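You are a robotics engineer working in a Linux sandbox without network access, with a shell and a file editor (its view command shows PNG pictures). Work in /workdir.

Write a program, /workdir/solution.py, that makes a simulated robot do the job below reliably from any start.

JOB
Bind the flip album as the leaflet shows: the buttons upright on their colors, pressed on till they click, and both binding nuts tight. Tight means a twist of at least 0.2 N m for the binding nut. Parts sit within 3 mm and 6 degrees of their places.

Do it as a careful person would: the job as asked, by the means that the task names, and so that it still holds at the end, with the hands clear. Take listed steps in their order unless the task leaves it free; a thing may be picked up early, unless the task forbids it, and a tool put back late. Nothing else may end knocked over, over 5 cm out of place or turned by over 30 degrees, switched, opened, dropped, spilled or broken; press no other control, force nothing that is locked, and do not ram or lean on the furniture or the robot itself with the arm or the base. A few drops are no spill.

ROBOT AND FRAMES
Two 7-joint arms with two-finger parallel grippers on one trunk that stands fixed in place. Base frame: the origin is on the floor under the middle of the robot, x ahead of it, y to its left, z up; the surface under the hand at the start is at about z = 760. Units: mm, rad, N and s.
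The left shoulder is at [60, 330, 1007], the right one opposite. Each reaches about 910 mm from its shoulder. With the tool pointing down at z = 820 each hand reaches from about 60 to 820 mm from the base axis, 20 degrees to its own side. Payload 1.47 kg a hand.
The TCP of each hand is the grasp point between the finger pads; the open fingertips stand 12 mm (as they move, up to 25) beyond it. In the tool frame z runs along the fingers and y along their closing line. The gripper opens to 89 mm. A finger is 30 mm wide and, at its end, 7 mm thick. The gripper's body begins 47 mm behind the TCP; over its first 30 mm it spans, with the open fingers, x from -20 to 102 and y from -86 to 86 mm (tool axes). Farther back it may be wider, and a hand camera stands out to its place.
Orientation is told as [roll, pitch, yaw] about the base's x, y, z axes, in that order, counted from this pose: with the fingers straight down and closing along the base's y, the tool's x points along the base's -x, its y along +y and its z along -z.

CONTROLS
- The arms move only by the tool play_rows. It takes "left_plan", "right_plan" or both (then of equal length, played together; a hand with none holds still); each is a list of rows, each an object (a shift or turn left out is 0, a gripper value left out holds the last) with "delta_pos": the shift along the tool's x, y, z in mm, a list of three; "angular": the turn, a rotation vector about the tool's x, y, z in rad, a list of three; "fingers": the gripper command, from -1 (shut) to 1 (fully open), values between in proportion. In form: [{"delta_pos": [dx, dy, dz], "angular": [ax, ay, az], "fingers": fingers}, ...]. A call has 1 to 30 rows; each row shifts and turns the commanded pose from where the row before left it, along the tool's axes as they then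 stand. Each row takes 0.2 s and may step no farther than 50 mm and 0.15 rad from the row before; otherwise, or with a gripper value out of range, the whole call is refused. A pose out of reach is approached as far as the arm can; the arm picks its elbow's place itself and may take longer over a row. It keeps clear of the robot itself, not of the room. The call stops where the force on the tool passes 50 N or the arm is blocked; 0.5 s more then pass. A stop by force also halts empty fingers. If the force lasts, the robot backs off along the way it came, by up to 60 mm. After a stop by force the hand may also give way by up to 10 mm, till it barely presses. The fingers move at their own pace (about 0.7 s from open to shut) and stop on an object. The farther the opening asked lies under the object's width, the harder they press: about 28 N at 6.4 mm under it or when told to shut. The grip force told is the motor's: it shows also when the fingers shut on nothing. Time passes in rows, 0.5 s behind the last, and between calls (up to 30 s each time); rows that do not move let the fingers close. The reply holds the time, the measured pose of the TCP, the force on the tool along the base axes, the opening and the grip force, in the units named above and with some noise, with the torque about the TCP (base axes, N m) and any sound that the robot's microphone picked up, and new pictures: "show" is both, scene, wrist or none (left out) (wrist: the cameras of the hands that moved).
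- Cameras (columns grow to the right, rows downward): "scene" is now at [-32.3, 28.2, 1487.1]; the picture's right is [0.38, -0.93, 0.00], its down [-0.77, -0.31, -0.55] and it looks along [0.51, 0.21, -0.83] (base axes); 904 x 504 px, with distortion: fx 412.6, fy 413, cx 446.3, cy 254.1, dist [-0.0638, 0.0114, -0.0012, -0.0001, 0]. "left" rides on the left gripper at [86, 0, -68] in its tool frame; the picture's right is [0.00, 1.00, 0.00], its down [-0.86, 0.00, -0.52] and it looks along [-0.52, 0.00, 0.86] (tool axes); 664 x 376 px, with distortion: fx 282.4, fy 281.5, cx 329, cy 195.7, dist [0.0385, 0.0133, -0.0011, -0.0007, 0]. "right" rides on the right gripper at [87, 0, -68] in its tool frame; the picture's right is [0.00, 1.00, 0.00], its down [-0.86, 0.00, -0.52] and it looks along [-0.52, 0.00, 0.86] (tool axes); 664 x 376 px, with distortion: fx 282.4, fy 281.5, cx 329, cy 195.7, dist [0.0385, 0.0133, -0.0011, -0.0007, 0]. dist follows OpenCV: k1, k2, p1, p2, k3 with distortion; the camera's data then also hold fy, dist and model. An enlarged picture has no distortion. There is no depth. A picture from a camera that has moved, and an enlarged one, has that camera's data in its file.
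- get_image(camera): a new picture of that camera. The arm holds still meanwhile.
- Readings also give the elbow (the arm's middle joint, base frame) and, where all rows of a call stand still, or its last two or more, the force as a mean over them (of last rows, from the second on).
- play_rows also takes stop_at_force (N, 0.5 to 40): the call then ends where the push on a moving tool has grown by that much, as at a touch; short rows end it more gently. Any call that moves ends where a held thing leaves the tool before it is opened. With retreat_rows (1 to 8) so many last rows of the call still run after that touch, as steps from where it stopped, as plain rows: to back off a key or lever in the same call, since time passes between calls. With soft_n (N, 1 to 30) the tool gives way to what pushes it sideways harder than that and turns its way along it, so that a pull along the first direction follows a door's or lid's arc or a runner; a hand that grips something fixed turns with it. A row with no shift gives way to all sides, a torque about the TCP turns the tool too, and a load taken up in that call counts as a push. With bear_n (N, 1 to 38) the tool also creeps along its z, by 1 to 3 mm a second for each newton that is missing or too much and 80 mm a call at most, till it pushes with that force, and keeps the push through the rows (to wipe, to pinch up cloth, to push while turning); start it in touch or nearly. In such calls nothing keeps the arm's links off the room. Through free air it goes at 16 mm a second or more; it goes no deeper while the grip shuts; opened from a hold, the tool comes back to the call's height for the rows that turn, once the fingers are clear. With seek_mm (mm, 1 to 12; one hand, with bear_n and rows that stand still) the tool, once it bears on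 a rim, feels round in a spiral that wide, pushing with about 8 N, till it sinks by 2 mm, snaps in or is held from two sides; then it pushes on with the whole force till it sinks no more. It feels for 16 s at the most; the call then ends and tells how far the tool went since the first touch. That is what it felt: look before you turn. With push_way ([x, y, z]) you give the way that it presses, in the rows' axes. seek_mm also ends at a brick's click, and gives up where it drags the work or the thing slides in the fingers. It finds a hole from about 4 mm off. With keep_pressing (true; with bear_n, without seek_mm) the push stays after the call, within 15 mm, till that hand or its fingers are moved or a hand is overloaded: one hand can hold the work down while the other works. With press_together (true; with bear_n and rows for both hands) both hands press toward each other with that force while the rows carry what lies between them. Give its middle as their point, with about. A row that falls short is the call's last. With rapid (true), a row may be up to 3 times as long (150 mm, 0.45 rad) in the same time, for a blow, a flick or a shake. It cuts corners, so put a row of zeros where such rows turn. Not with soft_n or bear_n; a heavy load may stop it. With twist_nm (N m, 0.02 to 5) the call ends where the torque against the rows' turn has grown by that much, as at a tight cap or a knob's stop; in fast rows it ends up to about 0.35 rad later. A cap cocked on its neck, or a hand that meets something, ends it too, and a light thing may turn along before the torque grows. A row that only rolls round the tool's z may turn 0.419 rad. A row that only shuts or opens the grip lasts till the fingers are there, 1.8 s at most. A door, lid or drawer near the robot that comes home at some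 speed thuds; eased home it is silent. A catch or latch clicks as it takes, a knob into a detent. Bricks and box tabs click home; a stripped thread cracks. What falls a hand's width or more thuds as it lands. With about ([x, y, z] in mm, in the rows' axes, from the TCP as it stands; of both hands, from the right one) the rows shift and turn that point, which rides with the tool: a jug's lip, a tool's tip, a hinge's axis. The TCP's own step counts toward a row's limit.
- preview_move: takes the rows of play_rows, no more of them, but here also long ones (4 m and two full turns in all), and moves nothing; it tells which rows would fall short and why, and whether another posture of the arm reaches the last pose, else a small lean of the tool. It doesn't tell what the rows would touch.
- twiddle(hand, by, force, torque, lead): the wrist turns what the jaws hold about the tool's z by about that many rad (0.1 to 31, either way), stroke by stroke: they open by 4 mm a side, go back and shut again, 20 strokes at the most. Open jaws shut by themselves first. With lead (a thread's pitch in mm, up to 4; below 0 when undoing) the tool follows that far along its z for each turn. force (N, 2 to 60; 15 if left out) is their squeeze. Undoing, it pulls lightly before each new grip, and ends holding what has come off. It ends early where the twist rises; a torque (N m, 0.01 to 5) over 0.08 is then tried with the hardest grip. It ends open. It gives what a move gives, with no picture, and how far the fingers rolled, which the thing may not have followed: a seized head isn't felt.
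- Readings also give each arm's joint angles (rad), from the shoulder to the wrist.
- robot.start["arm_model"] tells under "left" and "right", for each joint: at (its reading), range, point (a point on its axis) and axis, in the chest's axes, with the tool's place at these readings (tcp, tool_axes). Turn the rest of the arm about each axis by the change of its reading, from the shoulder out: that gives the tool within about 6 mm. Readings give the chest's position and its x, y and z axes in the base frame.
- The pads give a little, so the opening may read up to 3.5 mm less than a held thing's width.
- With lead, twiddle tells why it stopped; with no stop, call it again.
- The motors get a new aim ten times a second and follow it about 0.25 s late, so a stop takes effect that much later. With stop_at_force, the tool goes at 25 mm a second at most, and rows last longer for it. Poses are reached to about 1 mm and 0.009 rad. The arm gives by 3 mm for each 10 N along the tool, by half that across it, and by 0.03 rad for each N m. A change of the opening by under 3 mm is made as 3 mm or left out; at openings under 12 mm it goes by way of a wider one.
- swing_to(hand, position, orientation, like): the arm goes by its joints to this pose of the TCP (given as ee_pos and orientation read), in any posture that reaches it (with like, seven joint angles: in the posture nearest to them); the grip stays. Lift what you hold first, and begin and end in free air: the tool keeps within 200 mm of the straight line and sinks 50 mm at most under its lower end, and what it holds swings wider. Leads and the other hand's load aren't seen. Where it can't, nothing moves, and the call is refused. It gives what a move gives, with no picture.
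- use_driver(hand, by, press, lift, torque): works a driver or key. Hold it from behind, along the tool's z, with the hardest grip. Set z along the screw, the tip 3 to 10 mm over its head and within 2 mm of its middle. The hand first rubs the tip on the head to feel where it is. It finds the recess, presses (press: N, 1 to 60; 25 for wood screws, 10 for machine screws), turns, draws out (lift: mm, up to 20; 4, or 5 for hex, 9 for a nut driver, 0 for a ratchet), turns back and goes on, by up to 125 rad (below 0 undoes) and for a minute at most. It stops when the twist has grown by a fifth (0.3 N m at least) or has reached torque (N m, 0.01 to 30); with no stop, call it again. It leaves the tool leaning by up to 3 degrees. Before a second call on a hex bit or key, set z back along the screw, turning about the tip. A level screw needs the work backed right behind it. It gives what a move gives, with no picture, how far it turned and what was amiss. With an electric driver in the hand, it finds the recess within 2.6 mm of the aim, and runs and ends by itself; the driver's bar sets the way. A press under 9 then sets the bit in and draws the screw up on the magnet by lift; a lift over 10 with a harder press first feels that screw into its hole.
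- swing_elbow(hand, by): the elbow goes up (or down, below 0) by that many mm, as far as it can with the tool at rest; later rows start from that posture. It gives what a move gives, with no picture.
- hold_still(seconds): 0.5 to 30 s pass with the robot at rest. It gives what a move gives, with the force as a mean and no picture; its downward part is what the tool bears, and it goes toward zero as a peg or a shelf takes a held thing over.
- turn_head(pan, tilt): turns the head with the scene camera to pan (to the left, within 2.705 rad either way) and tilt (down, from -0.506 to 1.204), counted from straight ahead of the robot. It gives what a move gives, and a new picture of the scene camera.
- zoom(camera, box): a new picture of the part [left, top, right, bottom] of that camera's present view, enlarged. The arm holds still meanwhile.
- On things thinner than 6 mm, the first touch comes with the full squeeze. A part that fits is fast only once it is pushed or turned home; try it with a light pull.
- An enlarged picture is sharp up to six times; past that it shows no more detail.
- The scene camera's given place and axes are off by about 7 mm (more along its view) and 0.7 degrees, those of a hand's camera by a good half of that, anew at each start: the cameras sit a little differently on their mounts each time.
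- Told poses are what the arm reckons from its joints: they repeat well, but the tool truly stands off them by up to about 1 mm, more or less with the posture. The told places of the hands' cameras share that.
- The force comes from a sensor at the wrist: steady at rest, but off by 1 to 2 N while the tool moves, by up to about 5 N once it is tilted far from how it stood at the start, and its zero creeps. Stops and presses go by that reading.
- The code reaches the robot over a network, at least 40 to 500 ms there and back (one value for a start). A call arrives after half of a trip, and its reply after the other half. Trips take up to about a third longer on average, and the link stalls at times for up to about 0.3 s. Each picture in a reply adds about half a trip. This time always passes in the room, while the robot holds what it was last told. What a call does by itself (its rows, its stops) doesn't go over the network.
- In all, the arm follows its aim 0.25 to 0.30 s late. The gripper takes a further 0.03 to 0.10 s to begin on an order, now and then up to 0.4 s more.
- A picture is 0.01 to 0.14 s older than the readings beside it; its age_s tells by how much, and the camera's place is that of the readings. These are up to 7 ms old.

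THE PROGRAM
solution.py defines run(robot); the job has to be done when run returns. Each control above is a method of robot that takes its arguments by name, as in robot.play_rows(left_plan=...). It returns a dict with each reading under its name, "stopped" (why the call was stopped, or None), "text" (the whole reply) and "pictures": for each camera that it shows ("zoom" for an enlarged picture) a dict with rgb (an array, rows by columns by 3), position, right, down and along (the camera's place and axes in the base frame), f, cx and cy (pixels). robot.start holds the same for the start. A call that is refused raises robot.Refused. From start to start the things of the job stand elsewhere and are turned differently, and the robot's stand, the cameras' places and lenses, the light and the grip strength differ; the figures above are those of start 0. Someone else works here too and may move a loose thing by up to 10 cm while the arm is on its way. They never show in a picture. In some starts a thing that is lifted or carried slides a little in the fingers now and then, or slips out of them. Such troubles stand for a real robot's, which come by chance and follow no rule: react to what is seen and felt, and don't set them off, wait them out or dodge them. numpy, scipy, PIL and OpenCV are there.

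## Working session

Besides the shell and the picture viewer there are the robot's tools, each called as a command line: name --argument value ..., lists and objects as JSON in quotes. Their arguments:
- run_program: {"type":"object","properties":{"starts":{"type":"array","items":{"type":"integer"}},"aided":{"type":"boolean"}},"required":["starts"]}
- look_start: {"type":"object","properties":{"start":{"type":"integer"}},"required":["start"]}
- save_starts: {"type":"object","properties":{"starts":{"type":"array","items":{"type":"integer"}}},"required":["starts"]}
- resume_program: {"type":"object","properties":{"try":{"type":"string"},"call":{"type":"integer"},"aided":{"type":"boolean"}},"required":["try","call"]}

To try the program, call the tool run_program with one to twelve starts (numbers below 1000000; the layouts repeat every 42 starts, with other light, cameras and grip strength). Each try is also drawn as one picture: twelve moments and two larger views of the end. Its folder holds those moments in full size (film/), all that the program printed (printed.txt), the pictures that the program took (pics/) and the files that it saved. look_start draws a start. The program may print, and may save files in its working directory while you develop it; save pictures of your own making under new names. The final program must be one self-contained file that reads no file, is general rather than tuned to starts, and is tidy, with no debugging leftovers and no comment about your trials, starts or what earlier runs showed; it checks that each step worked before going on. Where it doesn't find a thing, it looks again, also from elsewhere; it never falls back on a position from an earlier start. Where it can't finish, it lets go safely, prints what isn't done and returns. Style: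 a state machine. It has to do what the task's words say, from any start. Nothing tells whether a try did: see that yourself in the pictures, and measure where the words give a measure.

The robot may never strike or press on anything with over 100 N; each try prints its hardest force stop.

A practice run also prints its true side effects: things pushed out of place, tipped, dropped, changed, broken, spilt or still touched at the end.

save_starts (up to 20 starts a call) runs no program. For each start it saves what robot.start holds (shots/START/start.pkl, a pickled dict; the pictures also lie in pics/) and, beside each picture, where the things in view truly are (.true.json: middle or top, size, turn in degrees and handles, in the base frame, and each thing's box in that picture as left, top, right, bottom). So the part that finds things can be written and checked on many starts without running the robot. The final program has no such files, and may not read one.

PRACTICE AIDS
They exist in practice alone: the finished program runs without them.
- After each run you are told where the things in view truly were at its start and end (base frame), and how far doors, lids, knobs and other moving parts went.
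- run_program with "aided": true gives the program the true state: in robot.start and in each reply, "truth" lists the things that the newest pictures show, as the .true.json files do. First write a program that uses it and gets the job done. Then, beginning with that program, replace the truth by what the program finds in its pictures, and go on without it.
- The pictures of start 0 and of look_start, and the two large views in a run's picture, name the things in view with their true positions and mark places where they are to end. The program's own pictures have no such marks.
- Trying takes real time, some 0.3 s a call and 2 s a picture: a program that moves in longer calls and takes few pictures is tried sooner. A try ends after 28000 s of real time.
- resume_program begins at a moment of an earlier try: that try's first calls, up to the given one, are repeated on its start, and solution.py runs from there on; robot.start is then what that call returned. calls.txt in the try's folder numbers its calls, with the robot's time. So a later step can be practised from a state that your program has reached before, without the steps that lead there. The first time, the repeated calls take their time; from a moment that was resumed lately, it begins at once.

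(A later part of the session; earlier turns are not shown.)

```bash
cd /workdir; cat src/50_hand*
```

```text
# ---------------------------------------------------------------- the robot

def fingertip(opening):
    """How far the fingertips stand beyond the TCP."""
    return np.sqrt(55 ** 2 - (opening / 2 - 9) ** 2) - 30.04


def finger_command(opening):
    return float(np.clip(2 * opening / FULL_OPENING - 1, -1, 1))


def finger_outline(opening):
    """The fingers' edges that the hand camera sees, in the tool frame."""
    z, edges = fingertip(opening) - 0.18 * ((opening - 20) / 69) ** 2, []
    for s in (-1, 1):
        y = s * (opening / 2 + 0.06)
        edges += [line((14.6, y + s * 2.5, z - 0.33), (14.6, y + s * 6, z - 0.33), 0.5),
                  line((16, y + s * 6.85, z - 3), (16, y + s * 6.85, z - 13), 0.7),
                  line((-11, y, z - 0.53), (11, y, z - 0.53), 1.0),
                  line((-14.86, y, z - 6), (-14.86, y, z - 32), 1.0),
                  line((7.66, y + s * 13.87, z - 5.19), (7.66, y + s * 13.87, z - 14.19), 0.7),
                  line((7.66, y + s * 8, z - 3.19), (7.66, y + s * 10.5, z - 3.19), 0.4)]
    return joined(*edges)


@lru_cache(None)
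def gripper_body(width, opening):
    """Points on the gripper's underside, in the tool frame, as it goes from opening to width."""
    z, inner, outer = fingertip(width), width / 2, opening / 2
    side = np.vstack([
        lattice(span(-15.5, 15.5, 2.5), span(inner + 0.5, outer + 6.8, 2.5), [z]),
        lattice([-15.5, 15.5], [inner + 0.5, outer + 6.8], span(z - 4, z - 40, 4)),
        lattice([-15.5, 15.5], span(inner + 0.5, outer + 20, 5), span(z - 44, -47, 5)),
        lattice(span(-8, 8, 4), [outer + 10.5, outer + 14], [z - 5]),
        *(lattice(span(-15, 15, 5), span(outer + near, outer + far, 5), [z - rise])
          for near, far, rise in ((0, 20, 41), (20, 32, 50), (32, 53, 60)))])
    return np.vstack([side, side * (1, -1, 1), lattice(span(-28, 28, 6), span(-54, 54, 6), [-47]),
                      lattice(span(30, 104, 6), span(-30, 30, 6), [-55]),
                      lattice([-50, 50, 104], [-50, 50], [-100]), lattice([-60], span(-45, 45, 10), span(-100, -320, 12))])


def tool_at(place, yaw, lean=(0, 0, 0)):
    return pose(place, lean) @ level(0, 0, 0, yaw) @ DOWN


def heading(tool):
    return yaw_of(tool @ DOWN)


def tool_tilt(tools):
    return np.arccos(np.clip(-tools[..., 2, 2], -1, 1))


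def screwing(tool, axis, by, step):
    """The tool's poses as it turns a nut down an upright post through this point."""
    return [pose(axis - UP * turn * THREAD_PITCH / (2 * np.pi), (0, 0, -turn)) @ pose(-axis) @ tool
            for turn in span(0, by, step)[1:]]


class Link:
    """The robot's controls; keeps the latest readings and the sounds heard."""

    def __init__(self, robot):
        self.robot, self.now = robot, dict(robot.start)
        self.lenses = dict(robot.start['pictures'])
        self.heard = ''

    def call(self, control, **arguments):
        try:
            reply = getattr(self.robot, control)(**arguments)
        except self.robot.Refused as refusal:
            raise Setback(f'{control} was refused: {refusal}') from refusal
        self.now.update(reply)
        self.heard += str(reply.get('heard') or '')
        return reply

    def zoom(self, camera, camera_pose, points):
        """An enlarged picture of the part of a camera's view that holds these points."""
        lens = self.lenses[camera]
        size = np.array(lens['rgb'].shape[1::-1])
        d = moved(np.linalg.inv(camera_pose), points)
        ray = np.clip(d[:, :2] / np.maximum(d[:, 2:], 1.0), -1.5, 1.5)
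        uv = ray * (1 + lens['dist'][0] * (ray * ray).sum(1, keepdims=True)) * lens['f'] + (lens['cx'], lens['cy'])
        extent = size * np.clip((np.ptp(uv, axis=0) / size).max(), 1 / 6, 1)
        corner = np.clip((uv.min(0) + uv.max(0) - extent) / 2, 0, size - extent)
        return self.call('zoom', camera=camera, box=[int(v) for v in (*corner, *(corner + extent))])['pictures']['zoom']


Load = namedtuple('Load', 'kind pose width')  # a held part, with its pose in the tool frame


class Hand:
    """One arm with its gripper and camera."""

    def __init__(self, link, name):
        self.link, self.name = link, name
        self.side = 1 if name == 'left' else -1
        self.shoulder = SHOULDER * (1, self.side, 1)
        self.mount = pose(CAMERA_PLACE, (0, -CAMERA_TILT, 0)) @ level(0, 0, 0, np.pi / 2)
        self.calibrated = False
        self.aim = self.pose    # where the tool should stand, given what it was last told
        self.load = self.lost = None

    def reading(self, name):
        return self.link.now[f'{self.name}_{name}']

    @property
    def pose(self):
        return pose(self.reading('ee_pos'), Rotation.from_euler('xyz', self.reading('orientation')).as_rotvec()) @ DOWN

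    @property
    def opening(self):
        return self.reading('gripper_width')

    @property
    def force(self):
        return np.array(self.reading('ft_force'))

    @property
    def push(self):
        return self.force[2]

    @property
    def twist(self):
        return self.reading('torque')[2]

    @property
    def wound(self):
        """Whether the shoulder or the forearm has turned round toward the end of its range."""
        return np.abs(self.reading('joint angles'))[[0, 4]].max() > 2

    @property
    def carried(self):
        return Part(self.load.kind, self.pose @ self.load.pose)

    def body(self, opening=None):
        """Points on the gripper, as it goes to that opening, and on its load, in the tool frame."""
        points = gripper_body(*sorted((round(self.opening), round(opening or self.opening))))
        return np.vstack([points, moved(self.load.pose, self.load.kind.body[::5])]) if self.load else points

    def fingertips(self):
        """Points on the ends of the fingers."""
        points = self.body()
        return moved(self.pose, points[points[:, 2] > points[:, 2].max() - 1])

    def bearing(self, tool):
        wrist = moved(tool, (0, 0, -WRIST_LENGTH)) - self.shoulder
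        return np.arctan2(wrist[1], wrist[0])

    def roll(self, tool):
        """Where the last joint stands in its range at this pose, counted like the yaw."""
        return wrapped(heading(tool) + np.pi - self.bearing(tool))

    def present_roll(self):
        joint = self.side * self.reading('joint angles')[6]
        return joint + wrapped(self.roll(self.pose) - joint)

    def reaches(self, tool):
        wrist = (moved(tool, (0, 0, -WRIST_LENGTH)) - self.shoulder) @ tool[:3, :3]
        return (np.hypot(np.hypot(*wrist[:2]) - SHOULDER_OFFSET, wrist[2]) <= ARM_LENGTH
                and abs(self.roll(tool)) <= MAX_ROLL)

    def at_ease(self, tool):
        """Whether the wrist stays well within its range; it allows a steep lean only toward the side."""
        roll = abs(self.roll(tool))
        return roll < 2.1 and (roll > 1.45 or tool_tilt(tool) < MOST_TOOL_TILT)

    def rest_pose(self):
        place = PARK * (1, self.side, 1)
        return tool_at(place, np.clip(self.present_roll(), -2, 2) - np.pi + self.bearing(tool_at(place, 0)))

    def way(self, goal, step):
        """Poses on the straight way to goal; the hand turns the way round that its last joint allows."""
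        start = self.aim
        turn = wrapped(heading(goal) - heading(start))
        if abs(turn) > 0.3:
            turn = self.roll(goal) - self.present_roll() + wrapped(self.bearing(goal) - self.bearing(start))
        shift, lean = goal[:3, 3] - start[:3, 3], lean_of(start @ DOWN)
        tip = lean_of(goal @ DOWN) - lean
        n = int(max(np.linalg.norm(shift) / step, (abs(turn) + np.linalg.norm(tip)) / 0.14)) + 1
        return [tool_at(start[:3, 3] + t * shift, heading(start) + t * turn, lean + t * tip)
                for t in np.arange(1, n + 1) / n]

    def play(self, poses, opening=None, **limit):
        """Moves through the poses, or up to a limit of the force; returns whether it met that."""
        rows, last = [], self.aim
        for goal in poses:
            jump = goal[:3, 3] - last[:3, 3]
            for share in np.linspace(1, 0, int(np.linalg.norm(jump) / 45) + 2)[1:]:
                reached = shifted(goal, -share * jump)
                step, last = np.linalg.inv(last) @ reached, reached
                rows.append({'delta_pos': step[:3, 3].tolist(), 'angular': turn_of(step).tolist()})
        if opening is not None:
            rows[0]['fingers'] = finger_command(opening)
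        for first in range(0, len(rows), 30):
            stopped = self.link.call('play_rows', **{f'{self.name}_plan': rows[first:first + 30]}, **limit)['stopped']
            self.aim = self.pose
            if self.load and not self.holds(self.load.width):
                self.lost, self.load = self.carried, None
                raise Setback(f'the {self.lost.kind.name} slipped out of the fingers')
            if stopped and limit and 'force' in stopped:
                return True
            if stopped:
                raise Setback(stopped)
        miss = np.linalg.inv(last) @ self.pose
        if np.linalg.norm(miss[:3, 3]) > 15:
            raise Setback(f'the {self.name} arm fell short')
        if np.linalg.norm(miss[:3, 3]) < 2.5 and np.linalg.norm(turn_of(miss)) < 0.02:
            self.aim = last @ pose(0.4 * miss[:3, 3], 0.3 * turn_of(miss))
        return False

    def go(self, goal, step=25.0, **limit):
        return self.play(self.way(goal, step), **limit)

    def travel(self, goal, relief, opening=None):
        """Goes over everything in the way, and ends at goal or as far over it as keeps it clear."""
        if self.reading('joint angles')[1] < LOW_ELBOW and not self.wound:
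            self.link.call('swing_elbow', hand=self.name, by=200)
        body = self.body(opening)
        poses = [shifted(T, -relief.board[:3, 0] * relief.overreach(moved(T, body)))
                 for T in (self.aim, *self.way(goal, 25.0))]
        lifts = [max(0, CLEARANCE - relief.room(points, 8), LOWEST_TRAVEL - points[:, 2].min())
                 for points in (moved(T, body) for T in poses)]
        lifts = np.array(lifts) + [T[2, 3] for T in poses]
        ridge = np.minimum(np.maximum.accumulate(lifts), np.maximum.accumulate(lifts[::-1])[::-1])
        heights = [*maximum_filter1d(ridge, 3), ridge[-1]]  # it is up a step early, and stays up a step longer
        self.play([raised(T, z - T[2, 3]) for T, z in zip([*poses, poses[-1]], heights)], opening)

    def straighten(self):
        """Swings to the place of rest from near by, into the posture from which the arm reaches out best."""
        rest = self.rest_pose()
        if np.linalg.norm(self.pose[:3, 3] - rest[:3, 3]) > 150:
            raise Setback(f'the {self.name} arm does not get to its place of rest')
        with suppress(Setback):
            self.link.call('swing_to', hand=self.name, position=rest[:3, 3].tolist(), orientation=[0, 0, float(heading(rest))],
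                           like=[*POSTURE, float(self.side * self.roll(rest))])
        self.aim = self.pose

    def approach(self, goal, up, heights, touch=TOUCH):
        """Comes down along up toward goal, righting itself at each of these heights, till it touches
        something. Returns the height at which it ends."""
        free = self.push
        for height in heights:
            ahead = (self.pose[:3, 3] - goal[:3, 3]) @ up - height
            touched = self.go(shifted(goal, height * up), np.clip(ahead / 8, 0.7, 5.0), stop_at_force=touch)
            if touched or self.push - free > touch / 2:
                break
        return (self.pose[:3, 3] - goal[:3, 3]) @ up

    def coax(self, free):
        """Presses lightly on what the load has caught on, and gives way to the side to which that pushes it,
        till the force is back at free. Returns how far it has given way."""
        start = goal = raised(self.aim, GIVE * (self.push - free[2] - TOUCH - 1))
        for _ in range(5):
            self.go(goal, 1.0)
            force = self.force - free
            if force[2] < 1:
                break
            goal = shifted(goal, force * (1, 1, 0) * 0.6 / max(0.6, np.hypot(*force[:2])))
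        return goal[:3, 3] - start[:3, 3]

    def ease(self, free=0.0):
        """Backs off till the push is no longer much over free."""
        for _ in range(3):
            if self.push - free > TOUCH:
                self.go(raised(self.aim, GIVE * (self.push - free - 1)))

    def grip(self, opening):
        self.link.call('play_rows', **{f'{self.name}_plan': [{'fingers': finger_command(opening)}]})

    def twiddle(self, by):
        """Turns a nut down stroke by stroke, by so many rad or till it meets its seat."""
        self.link.call('twiddle', hand=self.name, by=by, torque=0.08, lead=THREAD_PITCH)
        self.aim = self.pose

    def wrench(self, axis, width):
        """Turns a nut with the hardest grip, a little at a time, till it resists enough or turns out to run
        free. Returns the greatest twist felt."""
        free, twists = self.twist, [0.0]
        self.grip(0)
        for tool in screwing(self.aim, axis, 1.5, 0.08) if self.holds(width) else ():
            self.play([tool])
            twists.append(self.twist - free)
            if twists[-1] > NUT_TWIST or (len(twists) > 4 and max(twists) < 0.05):
                break
        return max(twists)

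    def holds(self, width):
        return width - 4 < self.opening < width + 4

    def release(self):
        """Lets go of the load, and returns it as it lies."""
        part, width = self.carried, self.load.width
        self.load = None
        self.grip(width + RELEASE)
        return part

    def sighting_poses(self, tools, points, room):
        """Those of the tool's poses at which the camera sees these points with so much room past the hand."""
        body = cKDTree(self.body())
        for tool in tools:
            ahead = moved(np.linalg.inv(tool @ self.mount), points)
            rays = moved(self.mount, np.linspace(0.3 * ahead, ahead, 40))
            if np.all(np.abs(ahead[:, :2]) < np.multiply((1.0, 0.55), ahead[:, 2:])) and body.query(rays)[0].min() > room:
                yield tool

    def view(self, points, margin):
        """An enlarged picture of these points, with a margin round them."""
        corners = np.vstack([points + side for side in ring(margin, 8)])
        picture = self.link.zoom(self.name, self.pose @ self.mount, corners)
        return View(picture, self.pose @ self.mount)

    def view_past(self, points, margin):
        """The same of things beyond the hand: what the fingers and their load hide is left out."""
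        view, y, z = self.view(points, margin), self.opening / 2, fingertip(self.opening)
        finger = np.vstack([lattice([-15.5, 16.5], [y, y + 7.5], [z, z - 50]), lattice([-8, 8], [y + 15], [z - 3, z - 50])])
        for side in (-1, 1):
            view.hide(moved(self.pose, finger * (1, side, 1)))
        if self.load:
            view.hide(self.carried.body)
        return view

    def calibrate(self):
        """Finds how the camera truly sits on the hand from the look of the fingers."""
        views = []
        for opening in (FULL_OPENING, 50, 20):
            self.grip(opening)
            outline = finger_outline(self.opening)
            views.append(self.view(moved(self.pose, outline[0]), 12))
            views[-1].outline, views[-1].camera = outline, self.mount
        seen, score = refine(views, lambda view, _: view.outline, np.eye(4), (4, 4, 4, 0.005, 0.005, 0.005),
                             (8, 7, 6, 4, 2.5, 1.5, 0.8, 0.5))
        if score < 0.6:
            raise Setback(f'the {self.name} camera does not show its fingers clearly')
        self.mount, self.calibrated = np.linalg.inv(seen) @ self.mount, True
```

```bash
cd /workdir; cat src/60_plan*; sed -n 1,250p src/70_job*
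```

```text
# ---------------------------------------------------------------- planning

Grasp = namedtuple('Grasp', 'hand tool width gap')    # the tool's pose is in the part's frame
Plan = namedtuple('Plan', 'part grasp goal way')      # the way is 'bind', 'relay' or 'drag'
APPROACHES = ((12, 3, 0.0), (6, 1, 1.5))              # the opening over the width, the room round it, a penalty


@lru_cache(None)
def grips(kind):
    """All ways to hold a kind of part: the tool's poses in the part's frame, the widths and the penalties."""
    ways = []
    for hold in kind.holds:
        for turn, pitch, depth, offset in product(hold.headings, hold.pitches, hold.depths, hold.offsets):
            on_pad = np.clip(offset, -12, 12)
            tool = pose((offset - on_pad, 0, 0), (0, pitch, 0)) @ level(on_pad, 0, depth - fingertip(hold.width))
            cost = hold.cost + 1.5 * abs(pitch - hold.pitches[0]) + 0.3 * (hold.depths[0] - depth) + abs(offset) / 16
            ways.append((level(*hold.centre, turn) @ DOWN @ tool, hold.width, cost))
    return [np.array(column) for column in zip(*ways)]


def laid_down(kind, grasp):
    """The most upright pose in which a part can be set down with this grasp, counted from the ground."""
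    pitch = np.arctan2(grasp.tool[2, 0], -grasp.tool[2, 2])
    quarters = np.ceil((abs(pitch) - MOST_LEAN) / (np.pi / 2))
    T = pose(turn=-np.sign(pitch) * quarters * np.pi / 2 * grasp.tool[:3, 1])
    return raised(T, -moved(T, kind.body)[:, 2].min())


def drop(kind, grasp):
    """How far over the ground the part may be when it is set down with this grasp; the gripper gets there first."""
    body = gripper_body(grasp.width, grasp.width + RELEASE)
    return max(MOST_DROP, 0.1 - moved(laid_down(kind, grasp) @ grasp.tool, body)[:, 2].min())


class Planner:
    """Finds ways to move one part. The first of the hands is preferred; so are closing lines other than
    the shunned ones, and fingers that keep away from what stands behind the board."""

    def __init__(self, bench, hands, shunned, part, ignoring=()):
        self.bench, self.hands, self.shunned, self.part = bench, hands, shunned, part
        self.relief = bench.relief(without=[part, *ignoring])

    def room(self, grasp, T, gap, margin):
        """How far the gripper stays over everything when it holds the part at T."""
        tool = T @ grasp.tool
        if not (grasp.hand.reaches(tool) and grasp.hand.reaches(raised(tool, 60))):
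            return -np.inf
        return self.relief.room(moved(tool, gripper_body(grasp.width, grasp.width + gap)), margin)

    def grasps(self, T, makeshift, most_pitch=np.inf):
        """The proper or the makeshift grasps by which the part can be picked up at T, best first."""
        tools, widths, costs = grips(self.part.kind)
        placed = T @ tools
        usable = np.flatnonzero(((costs >= MAKESHIFT) == makeshift) & (tool_tilt(tools) <= most_pitch + 0.001)
                                & (tool_tilt(placed) <= MOST_TOOL_TILT))
        costs = costs + 2.5 * tool_tilt(placed) + sum(1.5 * (np.abs(placed[:, :3, 1] @ line) > 0.9) for line in self.shunned)
        fingers = np.linalg.inv(self.bench.board)[0] @ placed
        behind = fingers[:, 3] + 15 * np.abs(fingers[:, 0]) + (widths / 2 + 20) * np.abs(fingers[:, 1]) - BOARD_HALF[0] - 20
        costs += (0.03 + 0.15 * len(self.shunned)) * np.maximum(0, behind)
        totals = costs[usable, None, None] + np.array([0, 0.5])[:, None] + [cost for _, _, cost in APPROACHES]
        for k, hand, approach in zip(*np.unravel_index(np.argsort(totals, axis=None, kind='stable'), totals.shape)):
            gap, margin, _ = APPROACHES[approach]
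            grasp = Grasp(self.hands[hand], tools[usable[k]], widths[usable[k]], gap)
            if self.room(grasp, T, gap, margin) >= 0.2:
                yield grasp

    def fits(self, grasp, seat):
        """Whether the part, held like that, can be brought to this pose in the album."""
        kind = self.part.kind
        return self.room(grasp, seat, 1, kind.seat_margin) >= -kind.seat_drop

    def direct(self, T, makeshift=False):
        """A plan that takes the part from T straight into the album."""
        kind = self.part.kind
        seats = [self.bench.seat().pose @ level(0, 0, 0, turn) for turn in kind.seat_turns]
        for grasp in self.grasps(T, makeshift, kind.seat_tilt):
            best_roll = MAX_ROLL if kind is NUT else grasp.hand.roll(T @ grasp.tool) / 2
            for seat in sorted(seats, key=lambda seat: abs(grasp.hand.roll(seat @ grasp.tool) - best_roll)):
                if self.fits(grasp, seat):
                    return Plan(self.part, grasp, seat, 'bind')
        return None

    def free_spots(self):
        """Level poses on the bare board with room for the part: the roomy ones first, and of those the ones near the album."""
        kind, board = self.part.kind, self.bench.board
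        body, spots = kind.body[::23] + kind.depth * UP, []
        for x, y, _ in lattice(span(-90, 90, 10), span(-360, 360, 15), [0]):
            for turn in ALL_ROUND[::2]:
                spot = level(x, y, 0, turn)
                if np.all(np.abs(moved(spot, body)[:, :2]) < np.array(BOARD_HALF) - 20):
                    margins = [m for m in (8, 20, 30) if self.relief.room(moved(board @ spot, body), m) > -0.5]
                    if margins:
                        spots.append((np.hypot(x, y) - 6 * margins[-1], board @ spot))
                    elif kind.round:
                        break
        return [spot for _, spot in sorted(spots, key=lambda spot: spot[0])]

    def leads_on(self, T):
        """Whether the part can be bound from T or, if it is overturned there, be given a quarter turn."""
        if tilt_of(T) > MOST_TOOL_TILT:
            return any(self.grasps(T, False))
        return self.direct(T) or self.part.kind.depth < 4 and self.direct(T, True)

    def relay(self, grasps, onward=True, far_from=()):
        """A plan that sets the part down on a free spot far from these parts; with onward, on one from where
        the job goes on."""
        kind, verdicts = self.part.kind, {}
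        drops = sorted(((drop(kind, grasp), grasp) for grasp in islice(grasps, 400)), key=lambda pair: pair[0])
        drops = [pair for pair in drops[:12] if pair[0] <= (RIGHTING_DROP if kind.topples else MOST_DROP)]
        spots = [T for T in (self.free_spots() if drops else ()) if all(apart(T, part.pose) > 150 for part in far_from)]
        for height, grasp in drops:
            for T in spots @ laid_down(kind, grasp) if spots else ():
                room = self.room(grasp, T, RELEASE, 4) if grasp.hand.at_ease(T @ grasp.tool) else -np.inf
                key = T.round(1).tobytes()
                if room >= -height:
                    if onward and key not in verdicts and len(verdicts) < 40:
                        verdicts[key] = self.leads_on(T)
                    if not onward or verdicts.get(key):
                        return Plan(self.part, grasp, raised(T, max(0, -room)), 'relay')
        return None

    def drag(self):
        """A plan that drags the part, with the fingertips on its top, to a bare spot where it can be picked up."""
        kind, T, tips = self.part.kind, self.part.pose, gripper_body(TIP_OPENING, TIP_OPENING)
        lying = T if kind.topples and tilt_of(T) > MOST_TOOL_TILT else levelled(T)
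        lying = raised(lying, BOARD_Z - moved(lying, kind.body)[:, 2].min())
        surface = Relief(self.bench.board, np.inf, self.part.body)
        tools = [tool_at(self.part.middle + aside, turn)
                 for aside, turn in product(ring(0, 1) + ring(6, 8) + ring(12, 8), ALL_ROUND)]
        tools = [raised(tool, -surface.room(moved(tool, tips))) for tool in tools]
        tools = [tool for tool in tools if self.relief.room(moved(tool, tips), 1) > 1]
        for distance, direction in product(span(15, 125, 10), ring(1, 16) if tools else ()):
            shifts, goal = span(4, distance, 4)[:, None, None] * direction, shifted(lying, distance * direction)
            if (abs(self.relief.room(moved(goal, kind.body[::5]))) < 0.5 and self.relief.room(self.part.body[::5] + shifts).min() > -2.5
                    and (any(self.grasps(goal, False)) or self.leads_on(goal))):
                for tool, hand in product(tools, self.hands):
                    if (hand.reaches(tool) and hand.reaches(shifted(tool, distance * direction + 60 * UP))
                            and self.relief.room(moved(tool, tips) + shifts, 1).min() > 1):
                        return Plan(self.part, Grasp(hand, np.linalg.inv(T) @ tool, TIP_OPENING, 0), goal, 'drag')
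        return None


def viewpoints(hand, relief, target, first_heading, distance):
    """Poses from which a hand's camera has a clear view of a point, best first."""
    outward = np.cross((0, 0, 1), hand.shoulder - target)
    for tilt, turn in product((0, 0.2, 0.4, 0.6), sorted(wrapped(ALL_ROUND), key=abs)):
        tool = tool_at(target, first_heading + turn, tilt * outward / np.linalg.norm(outward)) @ level(-20, 0, -distance)
        sight = np.linspace(target, (tool @ hand.mount)[:3, 3], 80)[6:]
        if (hand.reaches(tool) and relief.room(sight, 3) > 0
                and relief.room(moved(tool, gripper_body(LOOKING_OPENING, LOOKING_OPENING)), 8) >= CLEARANCE):
            yield tool


# ---------------------------------------------------------------- the job

TILES = (-315, -105, 105, 315)  # the places along the board of which the head takes enlarged pictures
CHART_HEIGHT = 11.0             # of the loose parts' tops over the board


class Job:
    """The state machine. Each state returns the next one, or raises a Setback, which leads to recover."""

    def __init__(self, robot):
        self.link = Link(robot)
        self.hands = [Hand(self.link, 'left'), Hand(self.link, 'right')]  # the hand at work comes first
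        self.bench = self.part = self.plan = None
        self.begin_step()

    @property
    def hand(self):
        return self.hands[0]

    def run(self):
        state = self.survey
        while state:
            try:
                state = state()
            except Setback as setback:
                print(f'Setback: {setback}.')
                self.setbacks += 1
                state = self.recover if self.setbacks <= MAX_SETBACKS else self.give_up

    # ------------------------------------------------------------ states

    def survey(self):
        """Finds the board and the parts with the head camera."""
        for hand in self.hands:
            hand.go(hand.rest_pose(), 40.0)
            hand.straighten()
        views, board = self.head_views()
        self.bench = Bench(levelled(board, BOARD_Z))
        for sighting in sightings(self.head_charts(views, board), self.bench.wanted(), self.bench.bound()):
            _, part, view = sighting
            if len(part.kind.riser):
                self.bench.risers.append(Part(part.kind, view.slid(levelled(part.pose), RISER_Z + part.kind.depth)))
                self.bench.loose.append(self.bench.risers[-1])
            else:
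                self.bench.loose.append(settled(sighting, self.bench.relief(), 11))
        return self.register

    def register(self):
        """Measures the album with a hand camera, and moves all that the head has found to match."""
        bench = self.bench
        sheet = bench.top_sheet()
        score, seen, view = measure(self.inspect(sheet, 30, np.pi / 2 + self.setbacks, 130), sheet, 20, sheet.kind.yaws(0.07))
        if score < sheet.kind.least_score:
            raise Setback('the album does not show clearly')
        bench.move(view.slid(levelled(seen.pose), sheet.pose[2, 3]) @ np.linalg.inv(sheet.pose))
        bench.registered = True
        return self.choose

    def choose(self):
        """Plans how to get a part for the step at hand into the album."""
        bench = self.bench
        if bench.done == len(STEPS):
            return self.finish
        if self.relays > MAX_RELAYS:
            return self.give_up
        if self.hand.wound and not any(part.seen_by for part in bench.loose):
            self.park()
        seat = bench.seat()
        parts = [part for part in bench.loose if part.kind is seat.kind]
        if not parts:
            return self.search
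        parts = [part for part in parts if part not in bench.risers] or parts
        parts.sort(key=lambda part: (not part.seen_by, apart(part.pose, seat.pose)))
        self.plan = next(filter(None, self.plans(parts)), None)
        self.part = self.plan.part if self.plan else parts[0]
        if self.plan and self.plan.grasp.hand in self.part.seen_by:
            return self.drag if self.plan.way == 'drag' else self.pick
        if self.plan or not self.part.seen_by:
            return self.look
        if bench.wall == WALL_X:
            bench.wall, self.part.seen_by = WALL_X + WALL_GAPS, []
        elif bench.clutter:
            bench.clutter = []
        else:
            self.forget(self.part)
            raise Setback(f'there is no way to pick up the {seat.kind.name}')
        return self.choose

    def look(self):
        """Measures the chosen part from near by, with the hand that is to pick it up."""
        part, first = self.part, heading(self.hand.pose)
        if self.plan:
            self.employ(self.plan.grasp.hand)
            first = heading(part.pose @ self.plan.grasp.tool)
        meant = self.hand
        if not self.examine(part, first):
            self.forget(part)
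            raise Setback(f'the {part.kind.name} is not where it was seen')
        part.seen_by.append(meant)
        return self.choose

    def drag(self):
        """Drags a part into the open with a light touch of the fingertips."""
        part, grasp, goal, _ = self.plan
        self.employ(grasp.hand)
        hand, tool = self.hand, part.pose @ grasp.tool
        hand.travel(raised(tool, 20), self.bench.relief(), grasp.width)
        free = hand.push
        if hand.approach(tool, UP, (8, -4)) < 4:
            hand.ease(free + 1)
            hand.go(shifted(hand.aim, (goal[:3, 3] - part.pose[:3, 3]) * (1, 1, 0)), 3.0, bear_n=TOUCH + 1)
        part.pose, part.seen_by = goal, []
        self.relays, self.shunned = self.relays + 1, []
        self.withdraw()
        return self.choose

    def pick(self):
        part, grasp = self.plan.part, self.plan.grasp
        self.employ(grasp.hand)
        hand, seen = self.hand, shifted(part.pose, part.offset)
        tool, up = seen @ grasp.tool, seen[:3, 2] if tilt_of(seen) < MOST_TOOL_TILT else UP
        for other in self.bench.loose:
            other.seen_by = []
        hand.travel(shifted(tool, 30 * up), self.bench.relief(), grasp.width + grasp.gap)
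        free = hand.push
        grounded = self.bench.relief(without=[part]).room(moved(part.pose @ grasp.tool, hand.body(grasp.width))) < 1
        if hand.approach(tool, up, (22, 12, -3 if grounded else 0)) > 2.5 + grounded:
            self.bench.clutter.append(hand.fingertips())
            self.shunned.append(tool[:3, 1])
            raise Setback(f'the fingers met something over the {part.kind.name}')
        hand.ease(free)
        before = hand.pose
        hand.grip(grasp.width - SQUEEZE)
        if not hand.holds(grasp.width) or (hand.pose[:3, 3] - before[:3, 3]) @ up > 2:
            hand.grip(grasp.width + grasp.gap)
            self.shunned.append(tool[:3, 1])
            raise Setback(f'the fingers did not get hold of the {part.kind.name}')
        held = np.linalg.inv(hand.pose) @ seen
        centring = (np.linalg.inv(grasp.tool) - held)[1, 3]
        hand.load = Load(part.kind, shifted(held, (0, centring, 0)), grasp.width)
        self.bench.loose.remove(part)
        hand.go(shifted(hand.aim, 12 * up), 6.0)
        return self.carry

    def carry(self):
        """Brings the part over its free spot, or over the album to where the marks show past it."""
        hand, bench, relief = self.hand, self.bench, self.bench.relief()
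        tool = self.plan.goal @ self.plan.grasp.tool
        if self.plan.way == 'relay':
            hand.travel(raised(tool, 20), relief)
            return self.set_down
        tool = raised(tool, ALBUM_Z + POST_HEIGHT + CLEARANCE + hand.load.kind.depth - self.plan.goal[2, 3])
        marks = np.vstack([moved(mark, ring(FIELD_RADIUS, 8) if hand.load.kind in BUTTONS else [(0, 0, 0), (0, 0, -THREAD_LENGTH)])
                           for mark in bench.marks()])
        around = (shifted(tool, aside) for radius in span(0, 100, 5) for aside in ring(radius, 12))
        around = (T for T in around if hand.reaches(T) and not relief.overreach(moved(T, hand.body())))
        hand.travel(next(hand.sighting_poses(around, marks, 7 + min(self.setbacks, 5)), tool), relief)
        return self.align

    def unload(self):
        """Plans to set down the part that the hand holds."""
        planner = Planner(self.bench, self.hands, [], self.hand.carried)
        self.plan = planner.relay([self.plan.grasp]) or planner.relay([self.plan.grasp], onward=False)
        if self.plan is None:
            raise Setback('there is no free spot')
        return self.carry

    def set_down(self):
        hand, goal, free = self.hand, self.plan.goal, self.hand.push
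        hand.approach(goal @ self.plan.grasp.tool, UP, (6, -3))
        hand.ease(free)
        kind = hand.release().kind
        self.bench.loose.append(Part(kind, raised(goal, BOARD_Z - moved(goal, kind.body)[:, 2].min())))
        self.relays += 1
        self.withdraw()
        return self.choose

    def align(self):
        """Measures how the part sits in the fingers, and where the album stands."""
        hand, kind = self.hand, self.hand.load.kind
        seen = measure_load(hand)
        if seen is not None:
            hand.load = hand.load._replace(pose=np.linalg.inv(hand.pose) @ seen)
        elif self.setbacks < 5:
            raise Setback(f'the {kind.name} does not show clearly in the fingers')
        self.plan = self.plan._replace(grasp=self.plan.grasp._replace(tool=np.linalg.inv(hand.load.pose)))
        if tool_tilt(self.plan.grasp.tool) > kind.seat_tilt + 0.15:
            return self.unload
        self.bench.album = find_album(hand, self.bench, 15 if self.setbacks > self.misses else 6)
        return self.insert

    def insert(self):
        """Lowers the part onto the posts or its peg till it rests."""
        hand, kind = self.hand, self.hand.load.kind
        seat = self.bench.seat().pose
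        turn = min(kind.seat_turns, key=lambda turn: abs(wrapped(yaw_of(hand.carried.pose) - yaw_of(seat) - turn)))
        tool = seat @ level(0, 0, 0, turn) @ self.plan.grasp.tool
        if self.misses > 1:
            tool = shifted(tool, ring(1.0, 5)[2 * self.misses % 5])
        entry, rest = kind.heights(STEPS[self.bench.done].seat)
        hand.go(raised(tool, hand.pose[2, 3] - tool[2, 3]), 12.0)
        self.placing, free = True, hand.force
        highest, lowest = max(entry - 3, rest + 1.5 + 0.2 * self.misses), max(entry - 5, rest - 4)
        height = hand.approach(tool, UP, (entry + 6, entry + 2.5, lowest))
        for _ in range(2):
            if highest < height < entry + 2:
                aside = hand.coax(free)
                tool, self.bench.album = shifted(tool, aside), shifted(self.bench.album, aside)
                height = hand.approach(tool, UP, (lowest,))
        if height > highest or (kind is NUT and height < rest - 3):
            self.misses += 1
            raise Setback(f'the {kind.name} did not go on')
        return self.press if kind in BUTTONS else self.start_nut if kind is NUT else self.slide

    def slide(self):
        """Leads the part down the posts, joggling it where it catches."""
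        hand = self.hand
        home = raised(hand.aim, self.bench.seat().pose[2, 3] - hand.carried.pose[2, 3])
        height, width = hand.pose[2, 3] - home[2, 3], hand.load.width
        lowest = max(0, -self.bench.relief().room(moved(home, gripper_body(width, width))))
        for aside, force in zip([np.zeros(3)] * 2 + ring(0.7, 3), (TOUCH + 1, 6, 6, 6, PUSH)):
            if height > lowest + 3.5:
                height = hand.approach(shifted(home, aside), UP, [h for h in (3, -2) if h < height - 1], force)
        hand.ease()
        return self.let_go

    def press(self):
        """Presses the button on till it clicks, unless it has slid in the fingers since it was measured."""
        seen = measure_load(self.hand)
        if seen is not None and self.setbacks < 3:
            slip = np.linalg.inv(self.hand.carried.pose) @ seen
            if np.hypot(*slip[:2, 3]) > 1.5 or abs(yaw_of(slip)) > 0.05 or tilt_of(slip) > 0.08:
                raise Setback('the button has slid in the fingers')
        self.press_down()
        return self.let_go

    def push(self):
        """Pushes a part that isn't quite home down with the fingertips."""
        hand, bench, seat = self.hand, self.bench, self.bench.seat()
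        spot = moved(seat.pose, seat.kind.holes).mean(0) if len(seat.kind.holes) else seat.pose[:3, 3]
        tool = self.across_album(spot + UP * fingertip(TIP_OPENING))
        hand.travel(raised(tool, ALBUM_Z + POST_HEIGHT + CLEARANCE - spot[2]), bench.relief(plus=[seat]), TIP_OPENING)
        if seat.kind in BUTTONS:
            if hand.approach(tool, UP, (10, -1)) > -0.5:
                self.press_down()
        else:
            hand.approach(tool, UP, (4, -2), PUSH)
        self.withdraw()
        return self.check
```

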